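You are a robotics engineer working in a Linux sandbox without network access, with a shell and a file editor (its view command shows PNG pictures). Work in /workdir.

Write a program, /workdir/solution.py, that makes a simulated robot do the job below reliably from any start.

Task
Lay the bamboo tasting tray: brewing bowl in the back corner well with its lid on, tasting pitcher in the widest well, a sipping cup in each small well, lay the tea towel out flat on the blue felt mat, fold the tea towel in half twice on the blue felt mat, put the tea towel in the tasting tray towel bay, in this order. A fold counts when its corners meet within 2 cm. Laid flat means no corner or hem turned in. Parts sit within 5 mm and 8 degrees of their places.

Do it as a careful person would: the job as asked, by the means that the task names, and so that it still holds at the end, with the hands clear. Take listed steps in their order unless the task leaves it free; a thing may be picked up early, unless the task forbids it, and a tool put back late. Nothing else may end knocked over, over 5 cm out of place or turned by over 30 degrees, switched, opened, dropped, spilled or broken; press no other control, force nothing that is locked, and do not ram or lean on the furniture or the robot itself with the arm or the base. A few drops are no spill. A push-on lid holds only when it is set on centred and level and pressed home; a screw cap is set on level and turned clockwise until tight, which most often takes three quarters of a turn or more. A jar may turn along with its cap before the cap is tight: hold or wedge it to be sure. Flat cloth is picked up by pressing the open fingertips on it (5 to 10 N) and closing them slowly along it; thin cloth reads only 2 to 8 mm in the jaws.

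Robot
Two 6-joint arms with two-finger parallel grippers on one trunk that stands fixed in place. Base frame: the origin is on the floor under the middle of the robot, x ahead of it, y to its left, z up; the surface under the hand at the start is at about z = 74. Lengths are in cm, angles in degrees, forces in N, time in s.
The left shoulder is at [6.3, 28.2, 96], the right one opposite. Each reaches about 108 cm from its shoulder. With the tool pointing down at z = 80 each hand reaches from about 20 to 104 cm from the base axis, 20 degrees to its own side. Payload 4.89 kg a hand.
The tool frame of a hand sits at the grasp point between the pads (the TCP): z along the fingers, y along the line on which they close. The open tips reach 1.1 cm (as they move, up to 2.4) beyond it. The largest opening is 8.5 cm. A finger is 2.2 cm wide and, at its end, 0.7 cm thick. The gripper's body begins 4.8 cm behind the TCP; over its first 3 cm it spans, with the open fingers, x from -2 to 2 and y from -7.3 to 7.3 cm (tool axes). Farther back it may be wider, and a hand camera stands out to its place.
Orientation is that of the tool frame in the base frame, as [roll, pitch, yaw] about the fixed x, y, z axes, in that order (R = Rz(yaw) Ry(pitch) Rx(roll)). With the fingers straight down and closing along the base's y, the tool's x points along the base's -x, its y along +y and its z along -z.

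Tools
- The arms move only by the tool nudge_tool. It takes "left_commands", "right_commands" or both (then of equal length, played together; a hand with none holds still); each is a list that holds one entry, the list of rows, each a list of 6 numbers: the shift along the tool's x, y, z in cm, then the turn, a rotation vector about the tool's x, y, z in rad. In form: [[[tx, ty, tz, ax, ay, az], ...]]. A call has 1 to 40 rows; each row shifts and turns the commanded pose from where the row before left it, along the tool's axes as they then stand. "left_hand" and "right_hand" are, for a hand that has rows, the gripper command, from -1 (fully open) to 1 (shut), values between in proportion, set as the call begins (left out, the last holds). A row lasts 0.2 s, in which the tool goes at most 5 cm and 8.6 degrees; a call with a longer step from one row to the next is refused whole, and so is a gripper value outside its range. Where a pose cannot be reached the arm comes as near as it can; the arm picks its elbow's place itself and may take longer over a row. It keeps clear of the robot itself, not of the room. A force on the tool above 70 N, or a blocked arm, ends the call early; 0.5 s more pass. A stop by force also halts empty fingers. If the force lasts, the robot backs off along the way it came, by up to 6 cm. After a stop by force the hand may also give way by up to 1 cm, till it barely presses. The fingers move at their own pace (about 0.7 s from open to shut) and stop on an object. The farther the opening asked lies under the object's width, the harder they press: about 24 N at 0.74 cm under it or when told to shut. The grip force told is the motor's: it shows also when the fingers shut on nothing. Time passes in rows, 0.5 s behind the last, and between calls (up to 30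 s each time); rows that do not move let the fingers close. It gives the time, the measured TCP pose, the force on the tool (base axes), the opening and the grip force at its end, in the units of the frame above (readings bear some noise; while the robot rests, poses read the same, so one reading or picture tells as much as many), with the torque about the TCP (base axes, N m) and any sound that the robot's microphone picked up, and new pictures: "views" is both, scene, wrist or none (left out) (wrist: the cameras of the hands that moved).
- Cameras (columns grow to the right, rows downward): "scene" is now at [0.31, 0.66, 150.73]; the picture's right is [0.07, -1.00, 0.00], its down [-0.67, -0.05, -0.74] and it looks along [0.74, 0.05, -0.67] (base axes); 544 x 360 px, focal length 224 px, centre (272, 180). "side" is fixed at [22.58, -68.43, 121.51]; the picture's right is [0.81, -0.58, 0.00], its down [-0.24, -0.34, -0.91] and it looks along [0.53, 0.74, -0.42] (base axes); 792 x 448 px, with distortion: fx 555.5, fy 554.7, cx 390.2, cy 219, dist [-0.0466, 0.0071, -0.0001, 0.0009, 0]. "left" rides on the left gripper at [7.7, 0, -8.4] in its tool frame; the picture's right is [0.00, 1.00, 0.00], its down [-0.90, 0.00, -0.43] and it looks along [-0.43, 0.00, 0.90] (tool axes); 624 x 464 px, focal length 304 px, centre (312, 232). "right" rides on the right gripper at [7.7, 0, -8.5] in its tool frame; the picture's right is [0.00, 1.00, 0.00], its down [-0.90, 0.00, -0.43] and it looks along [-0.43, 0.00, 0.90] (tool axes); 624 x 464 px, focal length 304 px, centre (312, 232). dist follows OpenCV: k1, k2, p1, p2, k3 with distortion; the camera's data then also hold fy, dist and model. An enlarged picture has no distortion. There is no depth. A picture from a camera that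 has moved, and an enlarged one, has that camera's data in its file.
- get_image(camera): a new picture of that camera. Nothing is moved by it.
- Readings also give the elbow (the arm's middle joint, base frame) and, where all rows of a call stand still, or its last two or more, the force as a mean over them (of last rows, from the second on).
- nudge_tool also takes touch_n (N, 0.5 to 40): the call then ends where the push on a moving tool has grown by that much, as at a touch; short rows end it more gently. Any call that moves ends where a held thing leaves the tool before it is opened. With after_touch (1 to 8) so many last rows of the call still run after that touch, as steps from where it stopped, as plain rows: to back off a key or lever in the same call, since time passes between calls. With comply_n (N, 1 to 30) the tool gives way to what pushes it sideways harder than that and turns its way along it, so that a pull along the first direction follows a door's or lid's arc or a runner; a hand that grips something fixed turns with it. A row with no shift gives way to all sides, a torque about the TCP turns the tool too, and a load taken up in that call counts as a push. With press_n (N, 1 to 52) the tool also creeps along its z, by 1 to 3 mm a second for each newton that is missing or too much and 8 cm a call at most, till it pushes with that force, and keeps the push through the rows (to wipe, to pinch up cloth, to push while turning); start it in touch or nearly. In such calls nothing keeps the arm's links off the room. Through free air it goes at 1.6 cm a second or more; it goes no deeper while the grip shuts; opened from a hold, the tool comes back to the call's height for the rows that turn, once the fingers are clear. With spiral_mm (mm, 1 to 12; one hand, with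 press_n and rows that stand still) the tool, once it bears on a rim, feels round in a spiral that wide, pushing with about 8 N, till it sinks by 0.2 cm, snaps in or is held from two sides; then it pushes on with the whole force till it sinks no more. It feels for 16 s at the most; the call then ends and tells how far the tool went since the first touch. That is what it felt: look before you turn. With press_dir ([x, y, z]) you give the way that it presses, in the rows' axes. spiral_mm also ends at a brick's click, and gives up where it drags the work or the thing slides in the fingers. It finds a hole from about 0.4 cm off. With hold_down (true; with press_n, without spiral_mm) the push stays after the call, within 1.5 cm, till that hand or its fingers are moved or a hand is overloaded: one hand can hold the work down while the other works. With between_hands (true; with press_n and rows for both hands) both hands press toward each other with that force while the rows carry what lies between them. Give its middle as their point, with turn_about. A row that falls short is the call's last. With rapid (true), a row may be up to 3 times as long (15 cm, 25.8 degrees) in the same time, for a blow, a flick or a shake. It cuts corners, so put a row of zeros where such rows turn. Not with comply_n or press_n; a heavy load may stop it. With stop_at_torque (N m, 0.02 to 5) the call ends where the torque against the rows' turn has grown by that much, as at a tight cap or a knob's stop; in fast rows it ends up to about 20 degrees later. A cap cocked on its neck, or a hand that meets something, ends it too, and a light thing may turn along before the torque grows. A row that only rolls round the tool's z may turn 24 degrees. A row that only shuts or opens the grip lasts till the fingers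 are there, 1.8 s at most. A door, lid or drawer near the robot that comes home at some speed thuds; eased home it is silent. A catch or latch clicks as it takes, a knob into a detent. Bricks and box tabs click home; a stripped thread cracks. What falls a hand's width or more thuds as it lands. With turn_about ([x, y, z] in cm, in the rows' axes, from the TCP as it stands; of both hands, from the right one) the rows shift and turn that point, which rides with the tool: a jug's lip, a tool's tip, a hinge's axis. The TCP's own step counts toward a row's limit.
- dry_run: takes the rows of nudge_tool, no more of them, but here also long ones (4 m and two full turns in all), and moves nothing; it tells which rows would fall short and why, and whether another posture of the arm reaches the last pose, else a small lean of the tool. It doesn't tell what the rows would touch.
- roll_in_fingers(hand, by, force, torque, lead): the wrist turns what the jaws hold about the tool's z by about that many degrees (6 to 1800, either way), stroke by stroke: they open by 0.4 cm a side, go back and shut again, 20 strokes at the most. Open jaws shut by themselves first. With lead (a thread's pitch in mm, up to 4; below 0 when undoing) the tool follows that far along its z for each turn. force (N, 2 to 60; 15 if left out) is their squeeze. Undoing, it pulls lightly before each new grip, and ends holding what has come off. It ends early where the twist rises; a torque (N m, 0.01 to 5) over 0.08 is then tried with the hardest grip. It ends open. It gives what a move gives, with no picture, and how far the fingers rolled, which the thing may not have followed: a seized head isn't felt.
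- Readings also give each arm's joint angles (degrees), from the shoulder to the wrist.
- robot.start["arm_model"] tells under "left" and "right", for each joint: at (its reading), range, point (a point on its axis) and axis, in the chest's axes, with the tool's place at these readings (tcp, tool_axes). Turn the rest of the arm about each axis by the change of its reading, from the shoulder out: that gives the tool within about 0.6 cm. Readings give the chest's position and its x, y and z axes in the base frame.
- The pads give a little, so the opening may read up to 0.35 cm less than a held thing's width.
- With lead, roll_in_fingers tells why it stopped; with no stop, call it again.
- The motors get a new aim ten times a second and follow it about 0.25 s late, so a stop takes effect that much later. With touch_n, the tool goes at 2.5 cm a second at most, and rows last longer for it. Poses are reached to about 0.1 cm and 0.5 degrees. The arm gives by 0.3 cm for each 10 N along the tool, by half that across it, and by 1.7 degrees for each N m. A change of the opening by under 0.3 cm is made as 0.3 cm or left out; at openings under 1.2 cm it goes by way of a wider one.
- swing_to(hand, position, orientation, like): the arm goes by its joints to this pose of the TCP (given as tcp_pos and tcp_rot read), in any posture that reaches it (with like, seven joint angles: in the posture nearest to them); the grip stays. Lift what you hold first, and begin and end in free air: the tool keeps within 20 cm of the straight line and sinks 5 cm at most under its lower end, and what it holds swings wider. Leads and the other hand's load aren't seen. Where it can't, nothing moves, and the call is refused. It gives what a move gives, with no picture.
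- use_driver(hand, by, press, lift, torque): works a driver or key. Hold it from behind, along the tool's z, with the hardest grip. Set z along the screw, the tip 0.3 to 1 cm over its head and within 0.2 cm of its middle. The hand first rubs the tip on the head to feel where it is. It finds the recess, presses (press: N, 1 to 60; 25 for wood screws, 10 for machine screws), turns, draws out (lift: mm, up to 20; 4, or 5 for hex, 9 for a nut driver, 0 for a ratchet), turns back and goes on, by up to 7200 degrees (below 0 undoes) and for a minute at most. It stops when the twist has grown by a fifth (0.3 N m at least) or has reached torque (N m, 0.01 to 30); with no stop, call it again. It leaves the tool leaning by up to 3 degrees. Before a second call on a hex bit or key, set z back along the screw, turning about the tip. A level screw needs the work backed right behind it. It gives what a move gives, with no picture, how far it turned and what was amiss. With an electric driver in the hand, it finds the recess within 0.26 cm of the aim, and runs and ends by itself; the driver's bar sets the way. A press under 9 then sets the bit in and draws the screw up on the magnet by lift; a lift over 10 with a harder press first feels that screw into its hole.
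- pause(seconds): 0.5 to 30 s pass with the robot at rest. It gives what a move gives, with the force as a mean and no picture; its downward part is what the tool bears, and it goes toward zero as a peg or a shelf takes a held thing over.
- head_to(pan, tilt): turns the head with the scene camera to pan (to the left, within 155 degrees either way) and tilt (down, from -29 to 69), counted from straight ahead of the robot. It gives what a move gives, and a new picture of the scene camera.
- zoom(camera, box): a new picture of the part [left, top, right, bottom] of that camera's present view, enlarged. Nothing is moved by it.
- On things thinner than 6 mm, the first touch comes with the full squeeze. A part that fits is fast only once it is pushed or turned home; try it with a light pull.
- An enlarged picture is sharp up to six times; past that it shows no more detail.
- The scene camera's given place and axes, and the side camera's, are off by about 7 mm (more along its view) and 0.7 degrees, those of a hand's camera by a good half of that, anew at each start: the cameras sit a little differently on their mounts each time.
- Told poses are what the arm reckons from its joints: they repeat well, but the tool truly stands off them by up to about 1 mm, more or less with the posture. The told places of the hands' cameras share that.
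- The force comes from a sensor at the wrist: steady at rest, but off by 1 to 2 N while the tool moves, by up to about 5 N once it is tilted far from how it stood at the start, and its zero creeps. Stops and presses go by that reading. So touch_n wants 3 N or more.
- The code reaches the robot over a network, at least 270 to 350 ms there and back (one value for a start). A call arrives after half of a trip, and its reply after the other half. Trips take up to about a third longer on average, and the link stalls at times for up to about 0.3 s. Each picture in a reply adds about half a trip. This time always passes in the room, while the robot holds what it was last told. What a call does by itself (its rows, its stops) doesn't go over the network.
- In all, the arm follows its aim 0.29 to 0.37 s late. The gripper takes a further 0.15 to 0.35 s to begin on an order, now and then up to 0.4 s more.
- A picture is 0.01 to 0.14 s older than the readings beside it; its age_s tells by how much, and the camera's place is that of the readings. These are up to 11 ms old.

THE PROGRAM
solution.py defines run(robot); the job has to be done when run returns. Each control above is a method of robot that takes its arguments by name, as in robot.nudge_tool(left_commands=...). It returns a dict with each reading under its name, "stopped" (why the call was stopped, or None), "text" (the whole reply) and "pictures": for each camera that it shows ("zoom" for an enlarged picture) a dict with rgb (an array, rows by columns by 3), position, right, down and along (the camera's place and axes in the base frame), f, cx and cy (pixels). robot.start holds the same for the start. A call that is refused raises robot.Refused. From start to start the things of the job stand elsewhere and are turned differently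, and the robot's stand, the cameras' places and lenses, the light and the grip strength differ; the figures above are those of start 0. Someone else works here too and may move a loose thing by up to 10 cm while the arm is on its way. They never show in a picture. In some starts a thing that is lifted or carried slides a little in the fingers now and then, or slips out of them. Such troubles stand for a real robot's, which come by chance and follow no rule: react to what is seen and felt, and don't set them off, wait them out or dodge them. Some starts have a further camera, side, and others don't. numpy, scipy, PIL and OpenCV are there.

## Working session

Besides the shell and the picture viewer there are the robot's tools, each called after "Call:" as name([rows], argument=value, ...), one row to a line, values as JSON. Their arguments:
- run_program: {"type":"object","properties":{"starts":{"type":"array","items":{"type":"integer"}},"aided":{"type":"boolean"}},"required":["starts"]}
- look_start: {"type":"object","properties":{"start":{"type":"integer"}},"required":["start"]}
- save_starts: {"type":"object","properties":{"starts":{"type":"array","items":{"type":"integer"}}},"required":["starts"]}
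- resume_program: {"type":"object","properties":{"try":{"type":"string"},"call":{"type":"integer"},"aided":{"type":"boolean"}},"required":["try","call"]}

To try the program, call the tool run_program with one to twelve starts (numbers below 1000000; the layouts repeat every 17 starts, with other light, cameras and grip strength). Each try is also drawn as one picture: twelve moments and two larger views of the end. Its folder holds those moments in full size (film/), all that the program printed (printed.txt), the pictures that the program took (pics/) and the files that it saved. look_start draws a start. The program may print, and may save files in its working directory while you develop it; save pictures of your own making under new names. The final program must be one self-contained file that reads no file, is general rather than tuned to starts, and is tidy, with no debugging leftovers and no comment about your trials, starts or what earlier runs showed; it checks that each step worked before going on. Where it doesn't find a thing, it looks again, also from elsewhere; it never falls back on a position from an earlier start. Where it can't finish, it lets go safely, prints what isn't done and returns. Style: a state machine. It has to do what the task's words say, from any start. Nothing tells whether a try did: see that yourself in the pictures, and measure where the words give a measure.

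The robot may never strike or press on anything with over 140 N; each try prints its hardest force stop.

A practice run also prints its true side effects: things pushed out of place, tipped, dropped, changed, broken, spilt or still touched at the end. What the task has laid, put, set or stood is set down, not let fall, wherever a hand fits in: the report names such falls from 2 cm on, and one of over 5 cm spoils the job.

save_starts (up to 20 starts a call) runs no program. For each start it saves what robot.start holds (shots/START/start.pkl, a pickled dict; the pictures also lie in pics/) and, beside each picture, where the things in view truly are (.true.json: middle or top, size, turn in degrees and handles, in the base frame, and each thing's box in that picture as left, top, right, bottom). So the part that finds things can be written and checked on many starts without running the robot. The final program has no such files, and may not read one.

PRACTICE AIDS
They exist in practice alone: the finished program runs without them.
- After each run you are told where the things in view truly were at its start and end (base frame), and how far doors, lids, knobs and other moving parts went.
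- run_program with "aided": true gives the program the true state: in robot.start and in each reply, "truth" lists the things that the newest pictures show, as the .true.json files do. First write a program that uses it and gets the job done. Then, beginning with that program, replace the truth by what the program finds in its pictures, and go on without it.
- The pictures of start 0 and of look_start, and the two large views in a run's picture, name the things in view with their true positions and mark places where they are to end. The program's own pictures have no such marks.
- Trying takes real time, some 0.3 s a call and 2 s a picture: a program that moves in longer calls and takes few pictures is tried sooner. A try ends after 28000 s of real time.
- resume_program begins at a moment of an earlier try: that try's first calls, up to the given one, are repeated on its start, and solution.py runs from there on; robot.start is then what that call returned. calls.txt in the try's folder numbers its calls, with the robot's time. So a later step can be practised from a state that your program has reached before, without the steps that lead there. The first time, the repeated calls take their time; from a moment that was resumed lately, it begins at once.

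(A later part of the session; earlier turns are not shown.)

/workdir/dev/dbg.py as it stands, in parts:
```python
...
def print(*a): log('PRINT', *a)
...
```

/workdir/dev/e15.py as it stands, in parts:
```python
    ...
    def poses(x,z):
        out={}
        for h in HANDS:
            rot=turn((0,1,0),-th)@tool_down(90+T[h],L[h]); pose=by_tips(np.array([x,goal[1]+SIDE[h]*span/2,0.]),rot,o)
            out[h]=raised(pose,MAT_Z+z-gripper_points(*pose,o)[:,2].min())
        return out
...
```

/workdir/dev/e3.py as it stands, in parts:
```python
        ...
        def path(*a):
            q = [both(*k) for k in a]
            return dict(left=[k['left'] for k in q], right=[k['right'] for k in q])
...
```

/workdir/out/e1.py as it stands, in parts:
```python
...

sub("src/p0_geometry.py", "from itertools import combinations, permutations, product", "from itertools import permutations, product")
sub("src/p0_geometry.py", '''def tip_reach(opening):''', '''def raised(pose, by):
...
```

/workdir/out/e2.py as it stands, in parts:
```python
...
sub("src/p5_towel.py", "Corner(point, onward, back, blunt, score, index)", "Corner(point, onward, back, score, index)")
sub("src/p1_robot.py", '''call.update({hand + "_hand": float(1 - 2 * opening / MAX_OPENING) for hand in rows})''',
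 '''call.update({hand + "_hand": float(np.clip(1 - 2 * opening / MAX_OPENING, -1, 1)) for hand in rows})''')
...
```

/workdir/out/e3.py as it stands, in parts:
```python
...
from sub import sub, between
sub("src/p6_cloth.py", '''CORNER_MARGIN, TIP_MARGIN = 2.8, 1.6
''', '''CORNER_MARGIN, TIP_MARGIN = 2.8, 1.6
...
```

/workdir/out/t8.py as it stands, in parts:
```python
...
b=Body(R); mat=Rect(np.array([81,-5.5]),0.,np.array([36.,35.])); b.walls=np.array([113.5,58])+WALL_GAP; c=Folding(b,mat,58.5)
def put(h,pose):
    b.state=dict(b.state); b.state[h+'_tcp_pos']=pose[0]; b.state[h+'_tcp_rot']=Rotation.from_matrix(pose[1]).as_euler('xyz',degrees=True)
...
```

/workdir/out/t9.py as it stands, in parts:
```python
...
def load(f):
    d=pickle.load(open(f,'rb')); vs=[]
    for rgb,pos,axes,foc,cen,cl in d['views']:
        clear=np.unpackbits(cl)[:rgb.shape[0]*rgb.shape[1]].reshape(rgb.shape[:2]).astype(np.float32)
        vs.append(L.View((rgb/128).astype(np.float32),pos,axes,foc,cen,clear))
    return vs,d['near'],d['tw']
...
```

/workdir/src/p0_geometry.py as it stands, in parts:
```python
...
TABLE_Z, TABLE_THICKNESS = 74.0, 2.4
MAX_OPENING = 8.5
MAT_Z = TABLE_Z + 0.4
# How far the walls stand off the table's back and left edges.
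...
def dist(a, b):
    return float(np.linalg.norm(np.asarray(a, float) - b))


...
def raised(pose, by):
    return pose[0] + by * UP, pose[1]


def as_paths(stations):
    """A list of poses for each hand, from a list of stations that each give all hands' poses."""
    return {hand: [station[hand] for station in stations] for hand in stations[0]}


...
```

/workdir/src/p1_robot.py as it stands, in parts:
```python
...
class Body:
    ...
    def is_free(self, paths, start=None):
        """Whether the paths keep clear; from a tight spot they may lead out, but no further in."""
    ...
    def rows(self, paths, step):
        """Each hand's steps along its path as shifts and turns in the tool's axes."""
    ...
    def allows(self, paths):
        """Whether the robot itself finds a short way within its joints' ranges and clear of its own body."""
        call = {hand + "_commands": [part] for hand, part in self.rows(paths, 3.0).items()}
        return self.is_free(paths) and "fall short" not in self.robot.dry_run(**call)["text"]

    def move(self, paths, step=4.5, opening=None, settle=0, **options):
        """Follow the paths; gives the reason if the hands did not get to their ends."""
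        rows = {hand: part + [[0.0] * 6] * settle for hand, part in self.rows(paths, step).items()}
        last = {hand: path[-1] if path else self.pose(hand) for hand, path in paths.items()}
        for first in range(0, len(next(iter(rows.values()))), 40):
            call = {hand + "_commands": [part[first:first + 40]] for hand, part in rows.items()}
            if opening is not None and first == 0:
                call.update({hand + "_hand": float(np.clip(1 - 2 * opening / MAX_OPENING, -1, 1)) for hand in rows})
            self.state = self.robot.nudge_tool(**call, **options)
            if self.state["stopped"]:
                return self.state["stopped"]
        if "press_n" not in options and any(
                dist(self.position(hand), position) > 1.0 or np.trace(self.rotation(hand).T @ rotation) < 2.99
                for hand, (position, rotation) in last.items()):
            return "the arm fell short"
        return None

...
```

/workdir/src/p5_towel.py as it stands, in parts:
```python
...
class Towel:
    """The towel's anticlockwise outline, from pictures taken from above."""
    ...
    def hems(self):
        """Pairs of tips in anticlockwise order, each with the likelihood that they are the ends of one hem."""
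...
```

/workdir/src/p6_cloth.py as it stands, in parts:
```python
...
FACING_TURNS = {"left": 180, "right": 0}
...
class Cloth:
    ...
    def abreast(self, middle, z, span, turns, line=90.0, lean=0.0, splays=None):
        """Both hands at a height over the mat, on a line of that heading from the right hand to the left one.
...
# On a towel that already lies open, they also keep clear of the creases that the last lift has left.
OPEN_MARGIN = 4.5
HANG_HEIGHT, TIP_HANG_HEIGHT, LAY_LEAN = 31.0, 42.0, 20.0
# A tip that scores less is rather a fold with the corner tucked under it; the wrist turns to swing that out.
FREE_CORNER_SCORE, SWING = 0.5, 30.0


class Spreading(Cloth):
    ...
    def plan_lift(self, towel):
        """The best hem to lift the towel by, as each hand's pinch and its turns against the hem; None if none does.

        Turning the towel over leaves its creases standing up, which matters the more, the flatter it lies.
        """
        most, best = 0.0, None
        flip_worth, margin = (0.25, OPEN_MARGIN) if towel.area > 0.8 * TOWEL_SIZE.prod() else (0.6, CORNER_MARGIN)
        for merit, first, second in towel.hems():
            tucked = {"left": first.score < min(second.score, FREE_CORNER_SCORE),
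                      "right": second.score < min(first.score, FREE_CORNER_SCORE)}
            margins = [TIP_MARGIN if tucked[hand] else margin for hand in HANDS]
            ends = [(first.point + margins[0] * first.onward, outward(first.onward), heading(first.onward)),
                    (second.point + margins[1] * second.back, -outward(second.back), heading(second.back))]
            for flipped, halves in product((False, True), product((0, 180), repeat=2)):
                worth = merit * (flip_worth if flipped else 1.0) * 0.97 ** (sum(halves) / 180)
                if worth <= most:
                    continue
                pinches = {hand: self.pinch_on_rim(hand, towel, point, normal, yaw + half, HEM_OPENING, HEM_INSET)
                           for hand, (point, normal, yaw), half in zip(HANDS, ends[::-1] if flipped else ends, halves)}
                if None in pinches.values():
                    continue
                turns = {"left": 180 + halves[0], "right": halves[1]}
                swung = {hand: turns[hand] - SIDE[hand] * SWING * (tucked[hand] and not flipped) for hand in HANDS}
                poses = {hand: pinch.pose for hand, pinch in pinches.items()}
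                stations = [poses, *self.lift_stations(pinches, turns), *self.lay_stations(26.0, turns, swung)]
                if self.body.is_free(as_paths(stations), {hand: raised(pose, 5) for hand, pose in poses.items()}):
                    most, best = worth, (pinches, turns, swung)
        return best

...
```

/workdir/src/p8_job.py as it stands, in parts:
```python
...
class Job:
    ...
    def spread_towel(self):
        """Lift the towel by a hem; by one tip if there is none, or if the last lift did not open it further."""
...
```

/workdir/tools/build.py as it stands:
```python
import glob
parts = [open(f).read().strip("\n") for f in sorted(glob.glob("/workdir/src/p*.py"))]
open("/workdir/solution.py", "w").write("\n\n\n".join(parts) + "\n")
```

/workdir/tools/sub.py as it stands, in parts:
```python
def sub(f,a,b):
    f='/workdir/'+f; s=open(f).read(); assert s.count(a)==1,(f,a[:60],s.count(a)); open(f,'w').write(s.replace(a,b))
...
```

View /workdir/out/m.png

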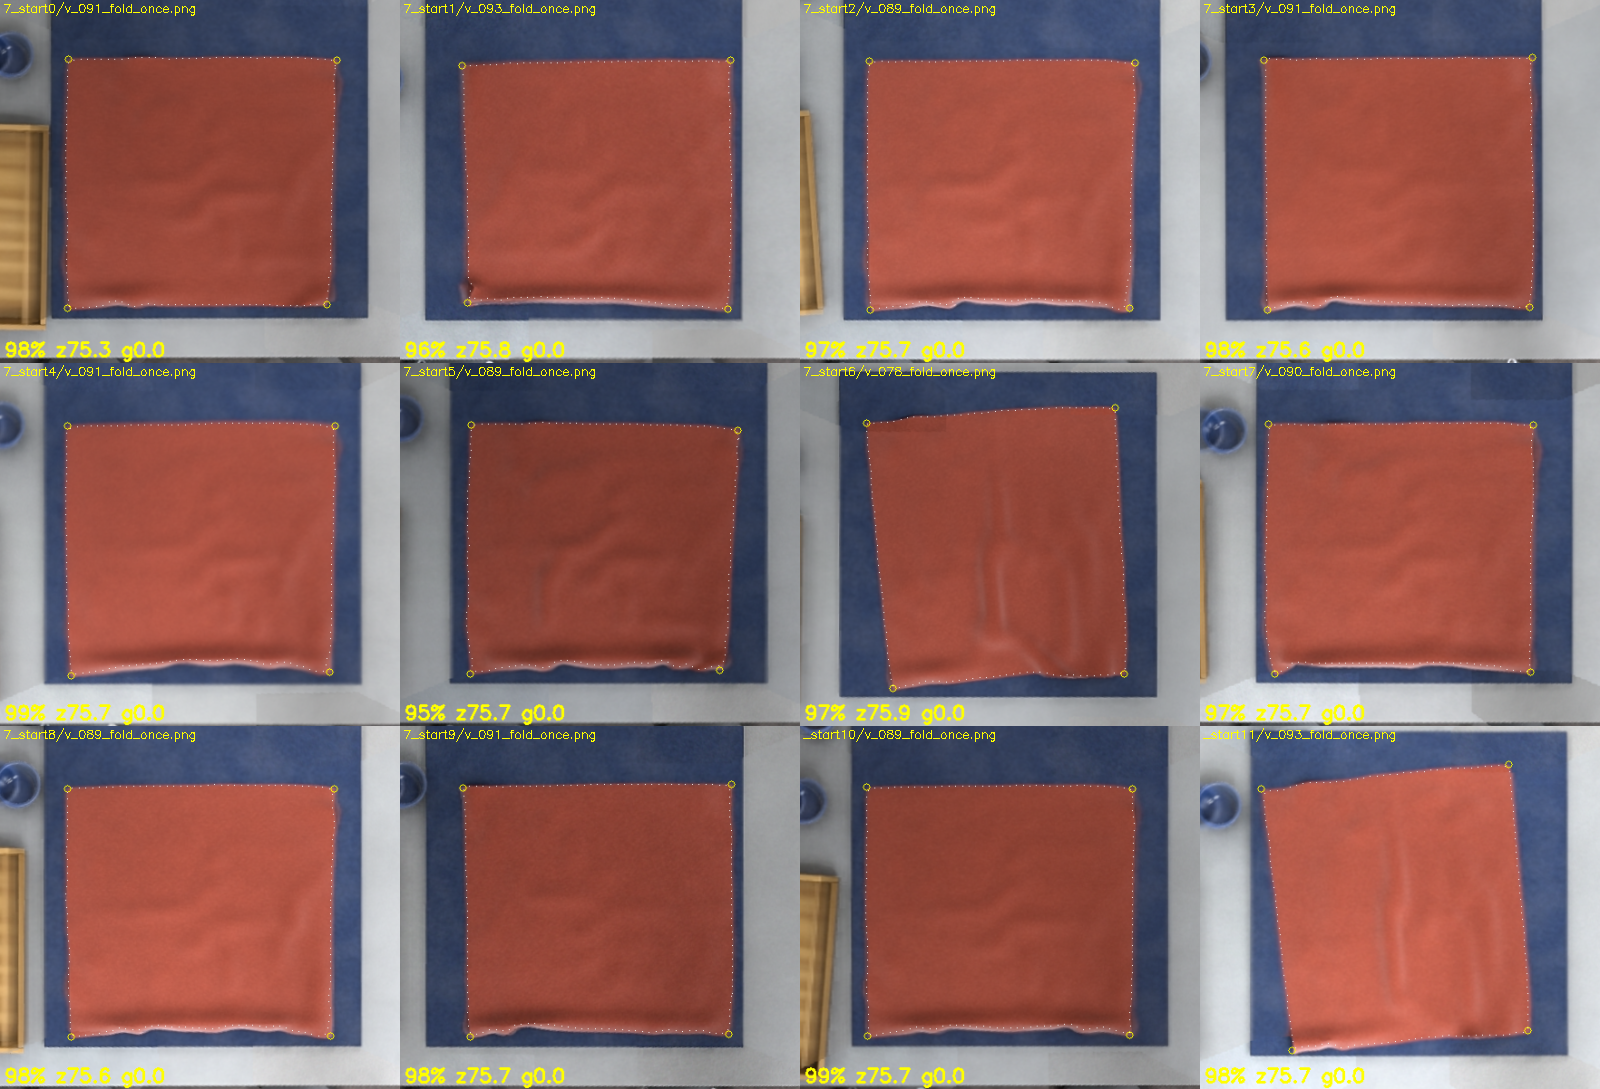

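```bash
cd /workdir && grep -n -B7 "fell short" runs/047_start6/log.txt | cut -c1-260 | tail -12; cat > out/t40.py <<'EOF'
import sys,re,glob,ast,numpy as np
np.set_printoptions(precision=1,suppress=True,linewidth=200)
for run in sys.argv[1:]:
  for d in sorted(glob.glob(f'/workdir/runs/{run}_start*'),key=lambda d:int(d.split('start')[1])):
    L=open(d+'/log.txt').read().replace('np.float64','').split('\n')
    fa=[l for l in L if l.startswith('LOOK') and ' fold_again ' in l]; ps=[l for l in L if l.startswith('LOOK') and ' push_square ' in l]
    if not fa or not ps: continue
    own=lambda l: np.array(ast.literal_eval(l[l.index('[['):]))
    A,B=own(fa[-1]),own(ps[0]); held=np.argsort(A[:,0])[:2]; free=np.argsort(A[:,0])[2:]
    n=re.search(r'\[\s*([\d.]+)\s+([\d.]+)\s*\] fill',fa[-1]).group(1)
    print(d[-12:].ljust(13),n[:4],'top-bottom',B[held].mean(0)-B[free].mean(0),'in top',B[held[0]]-B[held[1]],'in bottom',B[free[0]]-B[free[1]],re.search(r'max (\S+)',ps[0]).group(1))
EOF
python out/t40.py 041 042 047
```

```text
93-  [68 t=134.1 444s n=7 ] l [79.13, 5.56, 103.34] F[-0.4, 0.5, 0.6] w=8.52 g=0.1 r [79.04, -16.41, 103.35] F[-0.3, 0.3, 0.7] w=8.48 g=0.0 
94-  [69 pic left]
95-  [70 pic right]
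96-NOTE d0.75
97-LOOK 70 spread_towel area 790 [79.61 -5.54] 3.2 [29.88 27.45] fill 0.96 True max 0 0.97 75.9 {} [[93.2, 9.0, 74.5], [94.9, -18.4, 74.5], [65.5, -19.4, 74.5], [63.9, 6.1, 74.6]]
98-NOTE p(67,-19)(91,-18)s
99-  [71 t=138.4 453s n=11 ] l [70.0, -13.49, 86.35] F[0.7, 0.0, -0.1] w=3.6 g=0.0 r [88.7, -17.58, 85.63] F[-0.4, 0.6, 0.9] w=3.64 g=0.1 
100:PRINT spread_towel: the arm fell short
s/041_start0  27.6 top-bottom [-0.2  0.4  0.3] in top [ 0.6 -0.1  0.3] in bottom [0.2 0.3 0.2] 0.8
s/041_start1  28.4 top-bottom [0.8 0.2 0.5] in top [ 0.5 -0.2  0. ] in bottom [ 0.   0.4 -0.1] 1.1
s/041_start2  27.5 top-bottom [-0.2 -0.8  0.2] in top [ 0.9 -0.1  0.6] in bottom [ 0.5 -0.3  0.1] 1.3
s/041_start3  27.4 top-bottom [-0.8  0.2  0.4] in top [ 0.4 -0.3  0.2] in bottom [-0.1 -0.3  0.2] 1.1
s/041_start4  27.2 top-bottom [-0.2 -0.1  0.3] in top [ 0.6 -0.1  0.3] in bottom [0.1 0.2 0.2] 0.7
s/041_start5  27.0 top-bottom [ 0.5 -0.2  0.2] in top [-0.8  0.6  0.1] in bottom [ 0.7 -1.1  0.1] 1.7
s/041_start6  27.3 top-bottom [ 0.1 -0.2  0.3] in top [ 0.7 -0.2  0.3] in bottom [0.1 0.3 0.2] 0.8
s/041_start7  28.9 top-bottom [ 0.5 -0.5  0.4] in top [ 0.3 -0.2  0. ] in bottom [ 0.2 -0.1 -0.1] 1.0
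s/041_start8  27.2 top-bottom [-0.2 -0.2  0.4] in top [0.6 0.1 0.5] in bottom [0.1 0.1 0.2] 0.8
s/041_start9  27.8 top-bottom [ 0.8 -0.1  0.3] in top [ 0.2 -0.2  0. ] in bottom [ 2.2 -0.1 -0.2] 2.2
/041_start10  27.5 top-bottom [-0.2  0.1  0.3] in top [ 0.8 -0.2  0.3] in bottom [0.  0.  0.2] 0.9
/041_start11  28.4 top-bottom [ 0.  -1.3  1.2] in top [-0.5 -0.1  0.6] in bottom [4.3 2.9 0.9] 5.3
/042_start17  29.8 top-bottom [-0.6 -0.2  0.4] in top [-0.1  0.2  0.2] in bottom [1.5 0.9 0.3] 1.8
/042_start18  29.8 top-bottom [-0.5 -0.1  0.4] in top [ 0.5 -0.4  0.1] in bottom [ 0.6 -0.2 -0.2] 1.2
/042_start19  30.2 top-bottom [-0.7  0.5  0.2] in top [-0.8  0.3 -0.2] in bottom [ 0.4  0.1 -0.2] 1.4
/042_start20  29.4 top-bottom [-0.4 -0.1  0.2] in top [ 0.6 -0.2  0.2] in bottom [ 0.4 -0.1 -0.1] 0.9
/042_start21  27.2 top-bottom [0.  0.1 0.3] in top [ 0.6 -0.2  0.3] in bottom [0.1 0.3 0.2] 0.7
/042_start22  30.1 top-bottom [-0.5  0.2  0.4] in top [ 0.3 -0.2  0. ] in bottom [ 0.4  0.  -0.2] 1.1
/042_start23  27.3 top-bottom [-0.2  0.3  0.3] in top [ 0.8 -0.2  0.4] in bottom [0.  0.2 0.3] 0.9
/042_start25  27.3 top-bottom [-0.5 -0.2  0.3] in top [0.6 0.1 0.4] in bottom [-0.1 -0.1  0.2] 0.9
/042_start26  29.9 top-bottom [-0.9  0.1  0.3] in top [ 0.1 -0.3  0.2] in bottom [-1.3  0.9  0.1] 1.8
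/042_start27  30.0 top-bottom [-0.  -0.3  0.4] in top [0.  0.  0.2] in bottom [ 0.9 -0.9 -0.1] 1.3
/042_start28  29.9 top-bottom [-0.3 -0.2  0.3] in top [ 0.2 -0.1  0.2] in bottom [-0.5  0.6  0.2] 0.8
s/047_start0  29.6 top-bottom [-1.   0.6  0.1] in top [ 0.1 -0.3  0.1] in bottom [ 0.6  0.1 -0.1] 1.5
s/047_start1  29.7 top-bottom [-0.9  0.4  0.7] in top [0.4 0.1 0.5] in bottom [ 0.5  0.  -0.1] 1.4
s/047_start2  30.0 top-bottom [-0.3 -0.   0.3] in top [-0.1  0.   0.2] in bottom [ 0.6 -0.5 -0.3] 0.9
s/047_start3  30.1 top-bottom [-0.5  0.2  0.4] in top [ 0.3 -0.2  0. ] in bottom [ 0.5  0.1 -0.2] 1.1
s/047_start4  29.8 top-bottom [-0.6 -0.3  0.3] in top [ 0.2 -0.1  0.3] in bottom [ 0.5 -0.2 -0.2] 1.1
s/047_start5  29.7 top-bottom [-0.8 -0.8  0.3] in top [ 0.1 -0.3  0.1] in bottom [ 2.6  1.1 -0.1] 2.8
s/047_start6  27.9 top-bottom [-0.2 -0.3  0.5] in top [ 1.1 -0.1  0.4] in bottom [0.3 0.1 0.4] 1.2
s/047_start7  29.5 top-bottom [-0.5  0.3  0.2] in top [ 0.3 -0.3  0.2] in bottom [ 0.5 -0.1 -0.1] 1.0
s/047_start8  29.8 top-bottom [-0.4 -0.4  0.2] in top [ 0.2 -0.3  0. ] in bottom [ 0.5 -0.4 -0.3] 0.8
s/047_start9  29.8 top-bottom [-0.8  0.4  0.3] in top [-0.5  0.2 -0.1] in bottom [ 0.4  0.4 -0.1] 1.3
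/047_start10  29.9 top-bottom [-1.2  0.1  0.3] in top [ 0.  -0.2  0.2] in bottom [-1.5  0.7 -0.1] 2.0
/047_start11  27.4 top-bottom [0.  0.1 0.5] in top [0.6 0.1 0.5] in bottom [0.1 0.  0.2] 0.9
```

```bash
cd /workdir
cat > out/e4.py <<'EOF'
import sys
sys.path.insert(0, "tools")
from sub import sub, between
sub("src/p6_cloth.py", "OPEN_MARGIN = 4.5", "OPEN_MARGIN = 4.2")
sub("src/p6_cloth.py", '''# A tip that scores less is rather a fold with the corner tucked under it; the wrist turns to swing that out.
FREE_CORNER_SCORE, SWING = 0.5, 30.0
''', '''# On a short hem, a tip that scores less is a fold with the corner tucked under it; the wrist turns to swing that out.
SHORT_HEM, FREE_CORNER_SCORE, SWING = 24.5, 0.5, 30.0
''')
sub("src/p6_cloth.py", '''            tucked = {"left": first.score < min(second.score, FREE_CORNER_SCORE),
                      "right": second.score < min(first.score, FREE_CORNER_SCORE)}
''', '''            short = dist(first.point, second.point) < SHORT_HEM
            tucked = {"left": short and first.score < min(second.score, FREE_CORNER_SCORE),
                      "right": short and second.score < min(first.score, FREE_CORNER_SCORE)}
''')
sub("src/p6_cloth.py", '''                if self.body.is_free(as_paths(stations), {hand: raised(pose, 5) for hand, pose in poses.items()}):
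''', '''                above = {hand: raised(pose, 5.0) for hand, pose in poses.items()}
                if self.body.is_free(as_paths(stations), above) and self.body.allows(as_paths([above, poses])):
''')
sub("src/p1_robot.py", '''call = {hand + "_commands": [part] for hand, part in self.rows(paths, 3.0).items()}''', '''call = {hand + "_commands": [part[:MOST_ROWS]] for hand, part in self.rows(paths, 3.0).items()}''')
sub("src/p1_robot.py", '''        for first in range(0, len(next(iter(rows.values()))), 40):
            call = {hand + "_commands": [part[first:first + 40]] for hand, part in rows.items()}''', '''        for first in range(0, len(next(iter(rows.values()))), MOST_ROWS):
            call = {hand + "_commands": [part[first:first + MOST_ROWS]] for hand, part in rows.items()}''')
sub("src/p0_geometry.py", "MAX_OPENING = 8.5\n", "MAX_OPENING, MOST_ROWS = 8.5, 40\n")
EOF
python out/e4.py && python tools/build.py && cat out/t8.py | head -40; ls runs/038_start*/t_*.pkl | wc -l; ls dev | tr '\n' ' '; grep -l "t_%" dev/*.py
```

```text
import sys,glob,pickle,numpy as np,time
sys.path.insert(0,'/workdir/dev'); sys.path.insert(0,'/workdir/out'); import data
from t9 import load,L
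globals().update({k:v for k,v in vars(L).items() if not k.startswith('__')})
np.set_printoptions(precision=1,suppress=True,linewidth=200)
class R: start=pickle.load(open('/workdir/shots/0/start.pkl','rb'))
b=Body(R); mat=Rect(np.array([81,-5.5]),0.,np.array([36.,35.])); b.walls=np.array([113.5,58])+WALL_GAP; c=Folding(b,mat,58.5)
def put(h,pose):
    b.state=dict(b.state); b.state[h+'_tcp_pos']=pose[0]; b.state[h+'_tcp_rot']=Rotation.from_matrix(pose[1]).as_euler('xyz',degrees=True)
def park(*hs):
    for h in hs: put(h,(np.array([64.,38*SIDE[h],102]),tool_down()))
b.park=park
45
base.py common.py data.py dbg.py e1.py e10.py e11.py e12.py e13.py e14.py e15.py e16.py e17.py e18.py e2.py e3.py e4.py e5.py e6.py e7.py e8.py e9.py fold1.py h.py p6_flip.py src_030 src_035 src_before_port tw.py x.py x036.py x038.py x2.py dev/x038.py
```

```bash
cd /workdir && cat out/t9.py | head -20; cat dev/data.py | head -50; cat dev/x038.py
```

```text
import sys,glob,pickle,re,numpy as np
sys.path.insert(0,'/workdir/dev'); import data
L=data.lib()
def load(f):
    d=pickle.load(open(f,'rb')); vs=[]
    for rgb,pos,axes,foc,cen,cl in d['views']:
        clear=np.unpackbits(cl)[:rgb.shape[0]*rgb.shape[1]].reshape(rgb.shape[:2]).astype(np.float32)
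        vs.append(L.View((rgb/128).astype(np.float32),pos,axes,foc,cen,clear))
    return vs,d['near'],d['tw']
if __name__=='__main__':
  np.set_printoptions(precision=1,suppress=True,linewidth=200)
  class M: centre=np.array([81,-5.5])
  F=L.Folding(None,M)
  for s in range(12):
    fs=sorted(glob.glob(f'/workdir/runs/029_start{s}/d_*push_square.pkl'))
    if not fs: continue
    vs,near,tw=load(fs[0]); t=L.Towel(vs,near); ln=F.lengths(t)
    O=np.array(tw['own_corners']); print(s,'before: near x',[round(t.extent(y)[0],1) for y in F.lanes(t).values()],'corners x',O[:,0],'z',O[:,2],'len',np.array(list(ln.values())))
    for f in sorted(glob.glob(f'/workdir/runs/029_start{s}/d_*stow_square.pkl'))[:1]:
        vs,near,tw=load(f); t=L.Towel(vs,near); O=np.array(tw['own_corners'])
import pickle, json, glob, sys, cv2, numpy as np
sys.path.insert(0,'/workdir')
def lib():
    ns={}
    src=''.join(open(f).read() for f in sorted(glob.glob('/workdir/src/p*.py')))
    open('/workdir/out/lib_.py','w').write(src)
    sys.path.insert(0,'/workdir/out')
    import importlib, lib_
    return importlib.reload(lib_)
def views(s, run='010'):
    d=pickle.load(open(f'/workdir/runs/{run}_start{s}/views.pkl','rb'))
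    for k in d: d[k]['rgb']=cv2.imdecode(d[k]['rgb'],1)
    return d
def truth(s):
    T=[]
    seen=set()
    for f in sorted(glob.glob(f'/workdir/shots/{s}/pics/*.true.json')):
        for t in json.load(open(f))['things']:
            k=(t['name'],tuple(t.get('centre',t.get('top'))))
            if k not in seen: seen.add(k); T.append(t)
    return T
def start(s): return pickle.load(open(f'/workdir/shots/{s}/start.pkl','rb'))
def save(f,rgb): cv2.imwrite('/workdir/out/'+f, rgb[...,::-1] if rgb.ndim==3 else rgb)
def grid(ims,cols):
    H=max(i.shape[0] for i in ims); W=max(i.shape[1] for i in ims)
    ims=[cv2.copyMakeBorder(i if i.ndim==3 else np.dstack([i]*3),0,H-i.shape[0],0,W-i.shape[1],0) for i in ims]
    while len(ims)%cols: ims.append(ims[0]*0)
    return np.vstack([np.hstack(ims[i:i+cols]) for i in range(0,len(ims),cols)])
S=[0,1,3,10,11,12]
def mk(L,s,d,k,err=np.zeros(6)):
    hand='right' if k[0]=='r' else 'left'
    g=L.white_balance(start(s)['pictures'][hand]['rgb'])
    return L.View.of(d[k],g).shifted(err).without_fingers(*d[k]['tool'])
def errs(): return pickle.load(open('/workdir/out/E.pkl','rb'))
def u8(a): return np.clip(a*255,0,255).astype(np.uint8)

def runpic(run, n):
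    f=glob.glob(f'/workdir/runs/{run}/pics/{n:03d}_*.json')
    f=[x for x in f if 'true' not in x][0] if isinstance(n,int) else None
    return loadpic(f)
def loadpic(f):
    d=json.load(open(f)); d['rgb']=cv2.imread(f[:-5]+'.png')[...,::-1]; d['name']=f.split('_')[-1][:-5]
    return d
def tool_of(p):
    T=np.array([[0,1,0],[-.9025,0,-.4307],[-.4307,0,.9025]]).T
    C=np.column_stack([p['right'],p['down'],p['along']])
    from scipy.spatial.transform import Rotation
    R=Rotation.from_matrix(C@T.T).as_matrix()
    return np.array(p['position'])-R@[7.7,0,-8.45],R
def runview(L, run, n, err=np.zeros(6), opening=8.5):
SKIP_TRAY=True
def pack(v): return (cv2.imencode('.jpg',np.clip(v.rgb*128,0,255).astype(np.uint8),[1,97,cv2.IMWRITE_JPEG_SAMPLING_FACTOR,cv2.IMWRITE_JPEG_SAMPLING_FACTOR_444])[1],v.position,v.axes,v.focal,v.centre,np.packbits(v.clear>.5))
def things_now():
    R_['r'].head_to(pan=15,tilt=45)
    return [t for t in R_['r'].last['truth'] if any(k in t['name'] for k in('bowl','pitcher','cup'))]
def drops(j,v):
    b=j.body; rng=np.random.default_rng(v+100); count=Counter(); tipped=0
    for k in range(10):
        b.park('right'); views=j.survey(); T=j.table
        if k:
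            tr=things_now(); n=sum(t['tilt']>6 for t in tr); me=[t for t in tr if t['name']==dict(lid='brewing bowl lid').get(last.name,last.name)]
            log('DROP',last.name,'at',at,'kick',kick,[(t['centre'],t['tilt']) for t in me],'found',len(T.things))
            log('NOTE','%s:%s'%(last.name.split()[-1][:3],'/'.join(str(round(t['tilt'])) for t in me)))
            if n>tipped or len(T.things)<5-n:
                pickle.dump(dict(views=[pack(x) for x in views],truth=tr,tray=(T.tray.centre,T.tray.yaw),mat=(j.mat.centre,j.mat.yaw,j.mat.size),found=[(t.kind.name,t.foot,t.score) for t in T.things]),open('t_%03d.pkl'%R_['r'].n,'wb'))
            tipped=n
        if k==9 or not T.things: break
        W={PITCHER:1,BOWL:1.2,CUP:1.6,LID:2.5}
        j.thing=th=min(T.things,key=lambda t:(count[t.kind]+1)*W[t.kind]+rng.random()*.5); count[th.kind]+=1; last=th.kind
        well=WELLS[{BOWL:0,LID:0,PITCHER:1,CUP:2+k%2}[th.kind]][1]
        j.target=j.goal(th.kind,well) if T.tray.outside(th.foot)>0 else T.free_spot(th); j.turn_by=None
        at,kick=None,0
        try:
            if j.take_thing()!=j.carry_thing: continue
            g=j.grip; foot=b.position('left')-g.pose(np.zeros(3))[0]
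            rel=T.best_release(g,j.target,j.ignored(),None)[1]; path=T.carry_path(g,foot,rel,j.target,j.ignored())
            b.go({'left':path[:1]},step=1.2)
            P=[s['left'] for s in b.steps({'left':path[1:]},2.5)]; i=int(rng.integers(0,max(len(P)-2,1)))
            kick=int(rng.choice([0,10,20,30])); p,Rm=P[i]; K=turn(lifted(direction(rng.random()*360),0.),kick)
            Q=[(p+kick*.03*UP,K@Rm) for p,Rm in P[i:i+3]]
            if not b.is_free({'left':P[:i]+Q}): Q=P[i:i+3]; kick=0
            b.go({'left':P[:i]+Q[:1]},step=2.5); at=(b.position('left')-g.pose(np.zeros(3))[0]).round(1)
            b.move({'left':Q[1:] or Q},step=1.5,opening=min(th.kind.grip_width+.9,8.5),settle=2)
        except Trouble as e: log('NOTE','T:'+str(e)[:25])
        j.grip=None; b.shift(['left'],8*UP); j.let_go()
    j.grip=None
def variant(v,j):
    def it(s):
        if s.stage==STOWED: s.tray_laid=True; return None
        s.fallback=s.inspect_tray
        if s.visits['inspect_tray']==1: drops(s,v)
        s.tray_laid=True; return s.find_towel
    it.__name__='inspect_tray'; Dev.inspect_tray=it
MOST_VISITS.update(spread_towel=5)
wrapm(Spreading,'shake_out',lambda s,o,t: log('NOTE','SHAKE'))
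```

```bash
cd /workdir && cat > out/t41.py <<'EOF'
import sys; sys.path.insert(0,'/workdir/out')
from t8 import *
b.allows=b.is_free
for s in range(12):
    for f in sorted(glob.glob(f'/workdir/runs/047_start{s}/d_*spread_towel.pkl')):
        vs,near,tw=load(f); t=Towel(vs,near)
        for h,p in c.abreast(np.array([min(near[0],81)-2,near[1]]),26.6,22.,FACING_TURNS).items(): put(h,p)
        P,turns,swung=c.plan_lift(t); H=t.hems()[0]
        print(s,int(t.area),'hem %.1f'%dist(H[1].point,H[2].point),[p.point for p in P.values()],turns,swung!=turns)
EOF
python out/t41.py 2>&1 | cut -c1-170; python - <<'EOF'
import pickle,glob
seen=set()
for f in sorted(glob.glob('/workdir/runs/038_start*/t_*.pkl')):
    d=pickle.load(open(f,'rb'))
    for t in d['truth']:
        k=(f.split('/')[-2],t['name'],tuple(round(x) for x in t['centre']))
        if t['tilt']>6 and k not in seen: seen.add(k); print(f[-22:],t['name'],t['centre'],t['yaw'],t['tilt'],len(d['views']))
print(d['truth'][0])
EOF
```

```text
0 283 hem 21.5 [array([ 67.4, -25. ]), array([ 72.6, -41.1])] {'left': 180, 'right': 0} True
0 785 hem 27.3 [array([88.5,  8. ]), array([67.8,  5.6])] {'left': 180, 'right': 0} False
1 277 hem 21.4 [array([ 67.6, -25.1]), array([ 72.7, -41. ])] {'left': 180, 'right': 0} True
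1 791 hem 27.2 [array([88.8,  7.7]), array([68.3,  5.9])] {'left': 180, 'right': 0} False
2 280 hem 21.5 [array([ 67.4, -25. ]), array([ 72.6, -41.1])] {'left': 180, 'right': 0} True
2 801 hem 27.0 [array([88.8,  7.7]), array([68.3,  6.2])] {'left': 180, 'right': 0} False
3 282 hem 21.5 [array([ 67.4, -25. ]), array([ 72.6, -41.1])] {'left': 180, 'right': 0} True
3 804 hem 27.1 [array([88.8,  7.9]), array([68.2,  6.3])] {'left': 180, 'right': 0} False
4 280 hem 21.1 [array([ 67.5, -24.8]), array([ 72.3, -40.9])] {'left': 180, 'right': 0} True
4 796 hem 27.3 [array([88.5,  8.1]), array([68. ,  6.1])] {'left': 180, 'right': 0} False
5 280 hem 21.6 [array([ 67.6, -25.1]), array([ 72.7, -41.2])] {'left': 180, 'right': 0} True
5 796 hem 27.3 [array([89.,  8.]), array([68.4,  6.3])] {'left': 180, 'right': 0} False
6 282 hem 21.3 [array([ 67.4, -24.9]), array([ 72.4, -41.1])] {'left': 180, 'right': 0} True
6 790 hem 27.2 [array([88.8,  7.9]), array([68.2,  5.9])] {'left': 180, 'right': 0} False
7 277 hem 21.4 [array([ 67.4, -25.1]), array([ 72.5, -41.1])] {'left': 180, 'right': 0} True
7 795 hem 27.1 [array([88.6,  7.7]), array([68.2,  5.8])] {'left': 180, 'right': 0} False
8 279 hem 21.7 [array([ 67.5, -25. ]), array([ 72.6, -41.2])] {'left': 180, 'right': 0} True
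8 807 hem 27.2 [array([88.7,  8. ]), array([67.9,  6. ])] {'left': 180, 'right': 0} False
9 281 hem 21.2 [array([ 67.4, -25. ]), array([ 72.5, -41. ])] {'left': 180, 'right': 0} True
9 802 hem 27.2 [array([89.1,  8. ]), array([68.9,  6.5])] {'left': 180, 'right': 0} False
10 284 hem 21.6 [array([ 67.4, -25.1]), array([ 72.6, -41.3])] {'left': 180, 'right': 0} True
10 798 hem 27.1 [array([88.9,  7.5]), array([68.6,  5.9])] {'left': 180, 'right': 0} False
11 278 hem 21.6 [array([ 67.3, -25. ]), array([ 72.5, -41.2])] {'left': 180, 'right': 0} True
11 800 hem 27.1 [array([88.5,  7.9]), array([67.8,  6.1])] {'left': 180, 'right': 0} False
/038_start85/t_078.pkl tasting pitcher [83.4, 34.3, 78.5] -4.0 11 4
/038_start85/t_149.pkl brewing bowl [82.8, 51.0, 76.8] -160.0 53 8
/038_start85/t_178.pkl brewing bowl lid [87.6, 39.5, 76.0] 8.0 18 8
/038_start85/t_236.pkl tasting pitcher [89.6, 32.2, 76.5] -89.0 89 8
/038_start86/t_086.pkl brewing bowl [89.6, 54.8, 76.8] 8.0 81 8
/038_start86/t_144.pkl tasting pitcher [79.6, 34.5, 77.1] -45.0 89 8
/038_start86/t_260.pkl brewing bowl lid [84.3, 44.7, 76.5] 15.0 36 8
/038_start87/t_065.pkl tasting pitcher [78.6, 39.8, 77.8] -133.0 90 8
/038_start87/t_094.pkl brewing bowl [82.1, 45.6, 78.5] 10.0 9 8
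/038_start87/t_181.pkl brewing bowl lid [86.6, 42.4, 76.3] 27.0 29 8
/038_start87/t_210.pkl sipping cup [87.1, 26.7, 75.9] -24.0 49 8
/038_start88/t_065.pkl brewing bowl [90.2, 53.8, 76.8] -20.0 53 8
/038_start88/t_094.pkl tasting pitcher [81.7, 39.1, 78.4] -16.0 7 8
/038_start88/t_123.pkl sipping cup [93.3, 19.1, 75.9] -23.0 60 8
/038_start88/t_210.pkl tasting pitcher [92.3, 24.7, 76.4] 161.0 90 8
/038_start88/t_210.pkl sipping cup [71.3, 38.4, 76.5] -9.0 37 8
/038_start88/t_210.pkl sipping cup [92.4, 19.4, 75.9] -24.0 48 8
/038_start88/t_239.pkl brewing bowl lid [87.7, 44.1, 75.9] -10.0 17 8
/038_start89/t_086.pkl brewing bowl [92.1, 47.6, 76.8] -2.0 81 8
/038_start89/t_144.pkl tasting pitcher [78.7, 35.7, 77.1] 2.0 89 8
/038_start90/t_123.pkl tasting pitcher [82.7, 39.0, 78.5] 76.0 9 8
/038_start90/t_240.pkl tasting pitcher [76.2, 35.6, 77.1] 152.0 89 8
/038_start90/t_269.pkl brewing bowl [83.0, 47.8, 78.4] 16.0 8 8
/038_start91/t_065.pkl brewing bowl [89.8, 48.0, 76.8] 21.0 81 8
/038_start91/t_094.pkl tasting pitcher [99.8, 22.8, 76.4] -23.0 90 8
/038_start91/t_123.pkl sipping cup [85.2, 25.2, 75.9] -25.0 59 8
/038_start91/t_239.pkl tasting pitcher [90.5, 31.3, 76.5] -176.0 89 8
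/038_start91/t_239.pkl sipping cup [85.1, 23.8, 75.8] 25.0 23 8
/038_start91/t_239.pkl brewing bowl lid [89.6, 43.6, 76.2] 24.0 25 8
/038_start91/t_297.pkl brewing bowl [92.4, 50.8, 76.8] 41.0 81 8
/038_start91/t_297.pkl sipping cup [76.5, 40.4, 77.0] 68.0 16 8
/038_start91/t_297.pkl brewing bowl lid [85.4, 45.8, 76.5] 10.0 38 8
/038_start92/t_086.pkl tasting pitcher [87.7, 36.4, 76.5] 16.0 89 8
/038_start92/t_144.pkl brewing bowl [87.1, 48.6, 76.9] -2.0 20 8
/038_start92/t_231.pkl brewing bowl [85.5, 44.2, 76.8] 79.0 55 8
/038_start92/t_231.pkl tasting pitcher [94.6, 36.0, 76.5] 177.0 89 8
/038_start92/t_231.pkl brewing bowl lid [81.7, 36.5, 77.3] -28.0 44 8
/038_start92/t_260.pkl sipping cup [78.5, 41.6, 77.2] 22.0 63 8
/038_start92/t_260.pkl brewing bowl lid [80.8, 36.3, 76.8] -13.0 27 8
/038_start93/t_086.pkl brewing bowl [93.7, 52.3, 76.8] -4.0 81 8
/038_start93/t_115.pkl sipping cup [65.7, 33.3, 76.5] 20.0 42 8
/038_start93/t_173.pkl brewing bowl lid [86.6, 40.0, 76.5] 15.0 37 8
/038_start93/t_202.pkl tasting pitcher [80.2, 31.8, 77.1] -86.0 89 8
/038_start94/t_057.pkl tasting pitcher [83.1, 38.9, 78.4] 1.0 7 4
/038_start94/t_086.pkl brewing bowl [94.7, 50.2, 76.8] -11.0 53 8
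/038_start94/t_115.pkl sipping cup [83.5, 20.4, 76.5] 51.0 49 8
/038_start94/t_173.pkl tasting pitcher [94.4, 26.1, 76.5] 105.0 89 8
/038_start94/t_173.pkl brewing bowl lid [86.4, 43.5, 76.8] -12.0 46 8
/038_start94/t_202.pkl tasting pitcher [90.0, 40.1, 76.4] 110.0 90 8
/038_start94/t_202.pkl sipping cup [76.6, 35.6, 76.3] 43.0 20 8
/038_start95/t_080.pkl tasting pitcher [77.4, 40.0, 78.0] 28.0 80 8
/038_start95/t_138.pkl brewing bowl [93.9, 45.9, 76.8] -148.0 81 8
/038_start95/t_138.pkl tasting pitcher [76.5, 39.2, 78.0] 8.0 80 8
/038_start95/t_196.pkl sipping cup [80.5, 24.9, 76.5] -2.0 57 8
/038_start95/t_254.pkl tasting pitcher [76.5, 38.4, 78.0] 18.0 82 8
/038_start95/t_254.pkl brewing bowl lid [91.5, 37.0, 75.3] -138.0 180 8
/038_start96/t_086.pkl tasting pitcher [87.1, 32.7, 76.8] 14.0 78 8
/038_start96/t_139.pkl brewing bowl [86.6, 48.8, 76.8] 10.0 18 8
{'name': 'brewing bowl', 'centre': [86.6, 48.8, 76.8], 'size': [6.4, 6.2, 4.8], 'yaw': 10.0, 'tilt': 18, 'foot_top_z': [73.5, 80.2]}
```

```bash
cd /workdir && python tools/build.py && awk 'length>120{print FILENAME": "FNR": "length}' solution.py; cp solution.py keep/sol048.py
```

```text
(no output)
```

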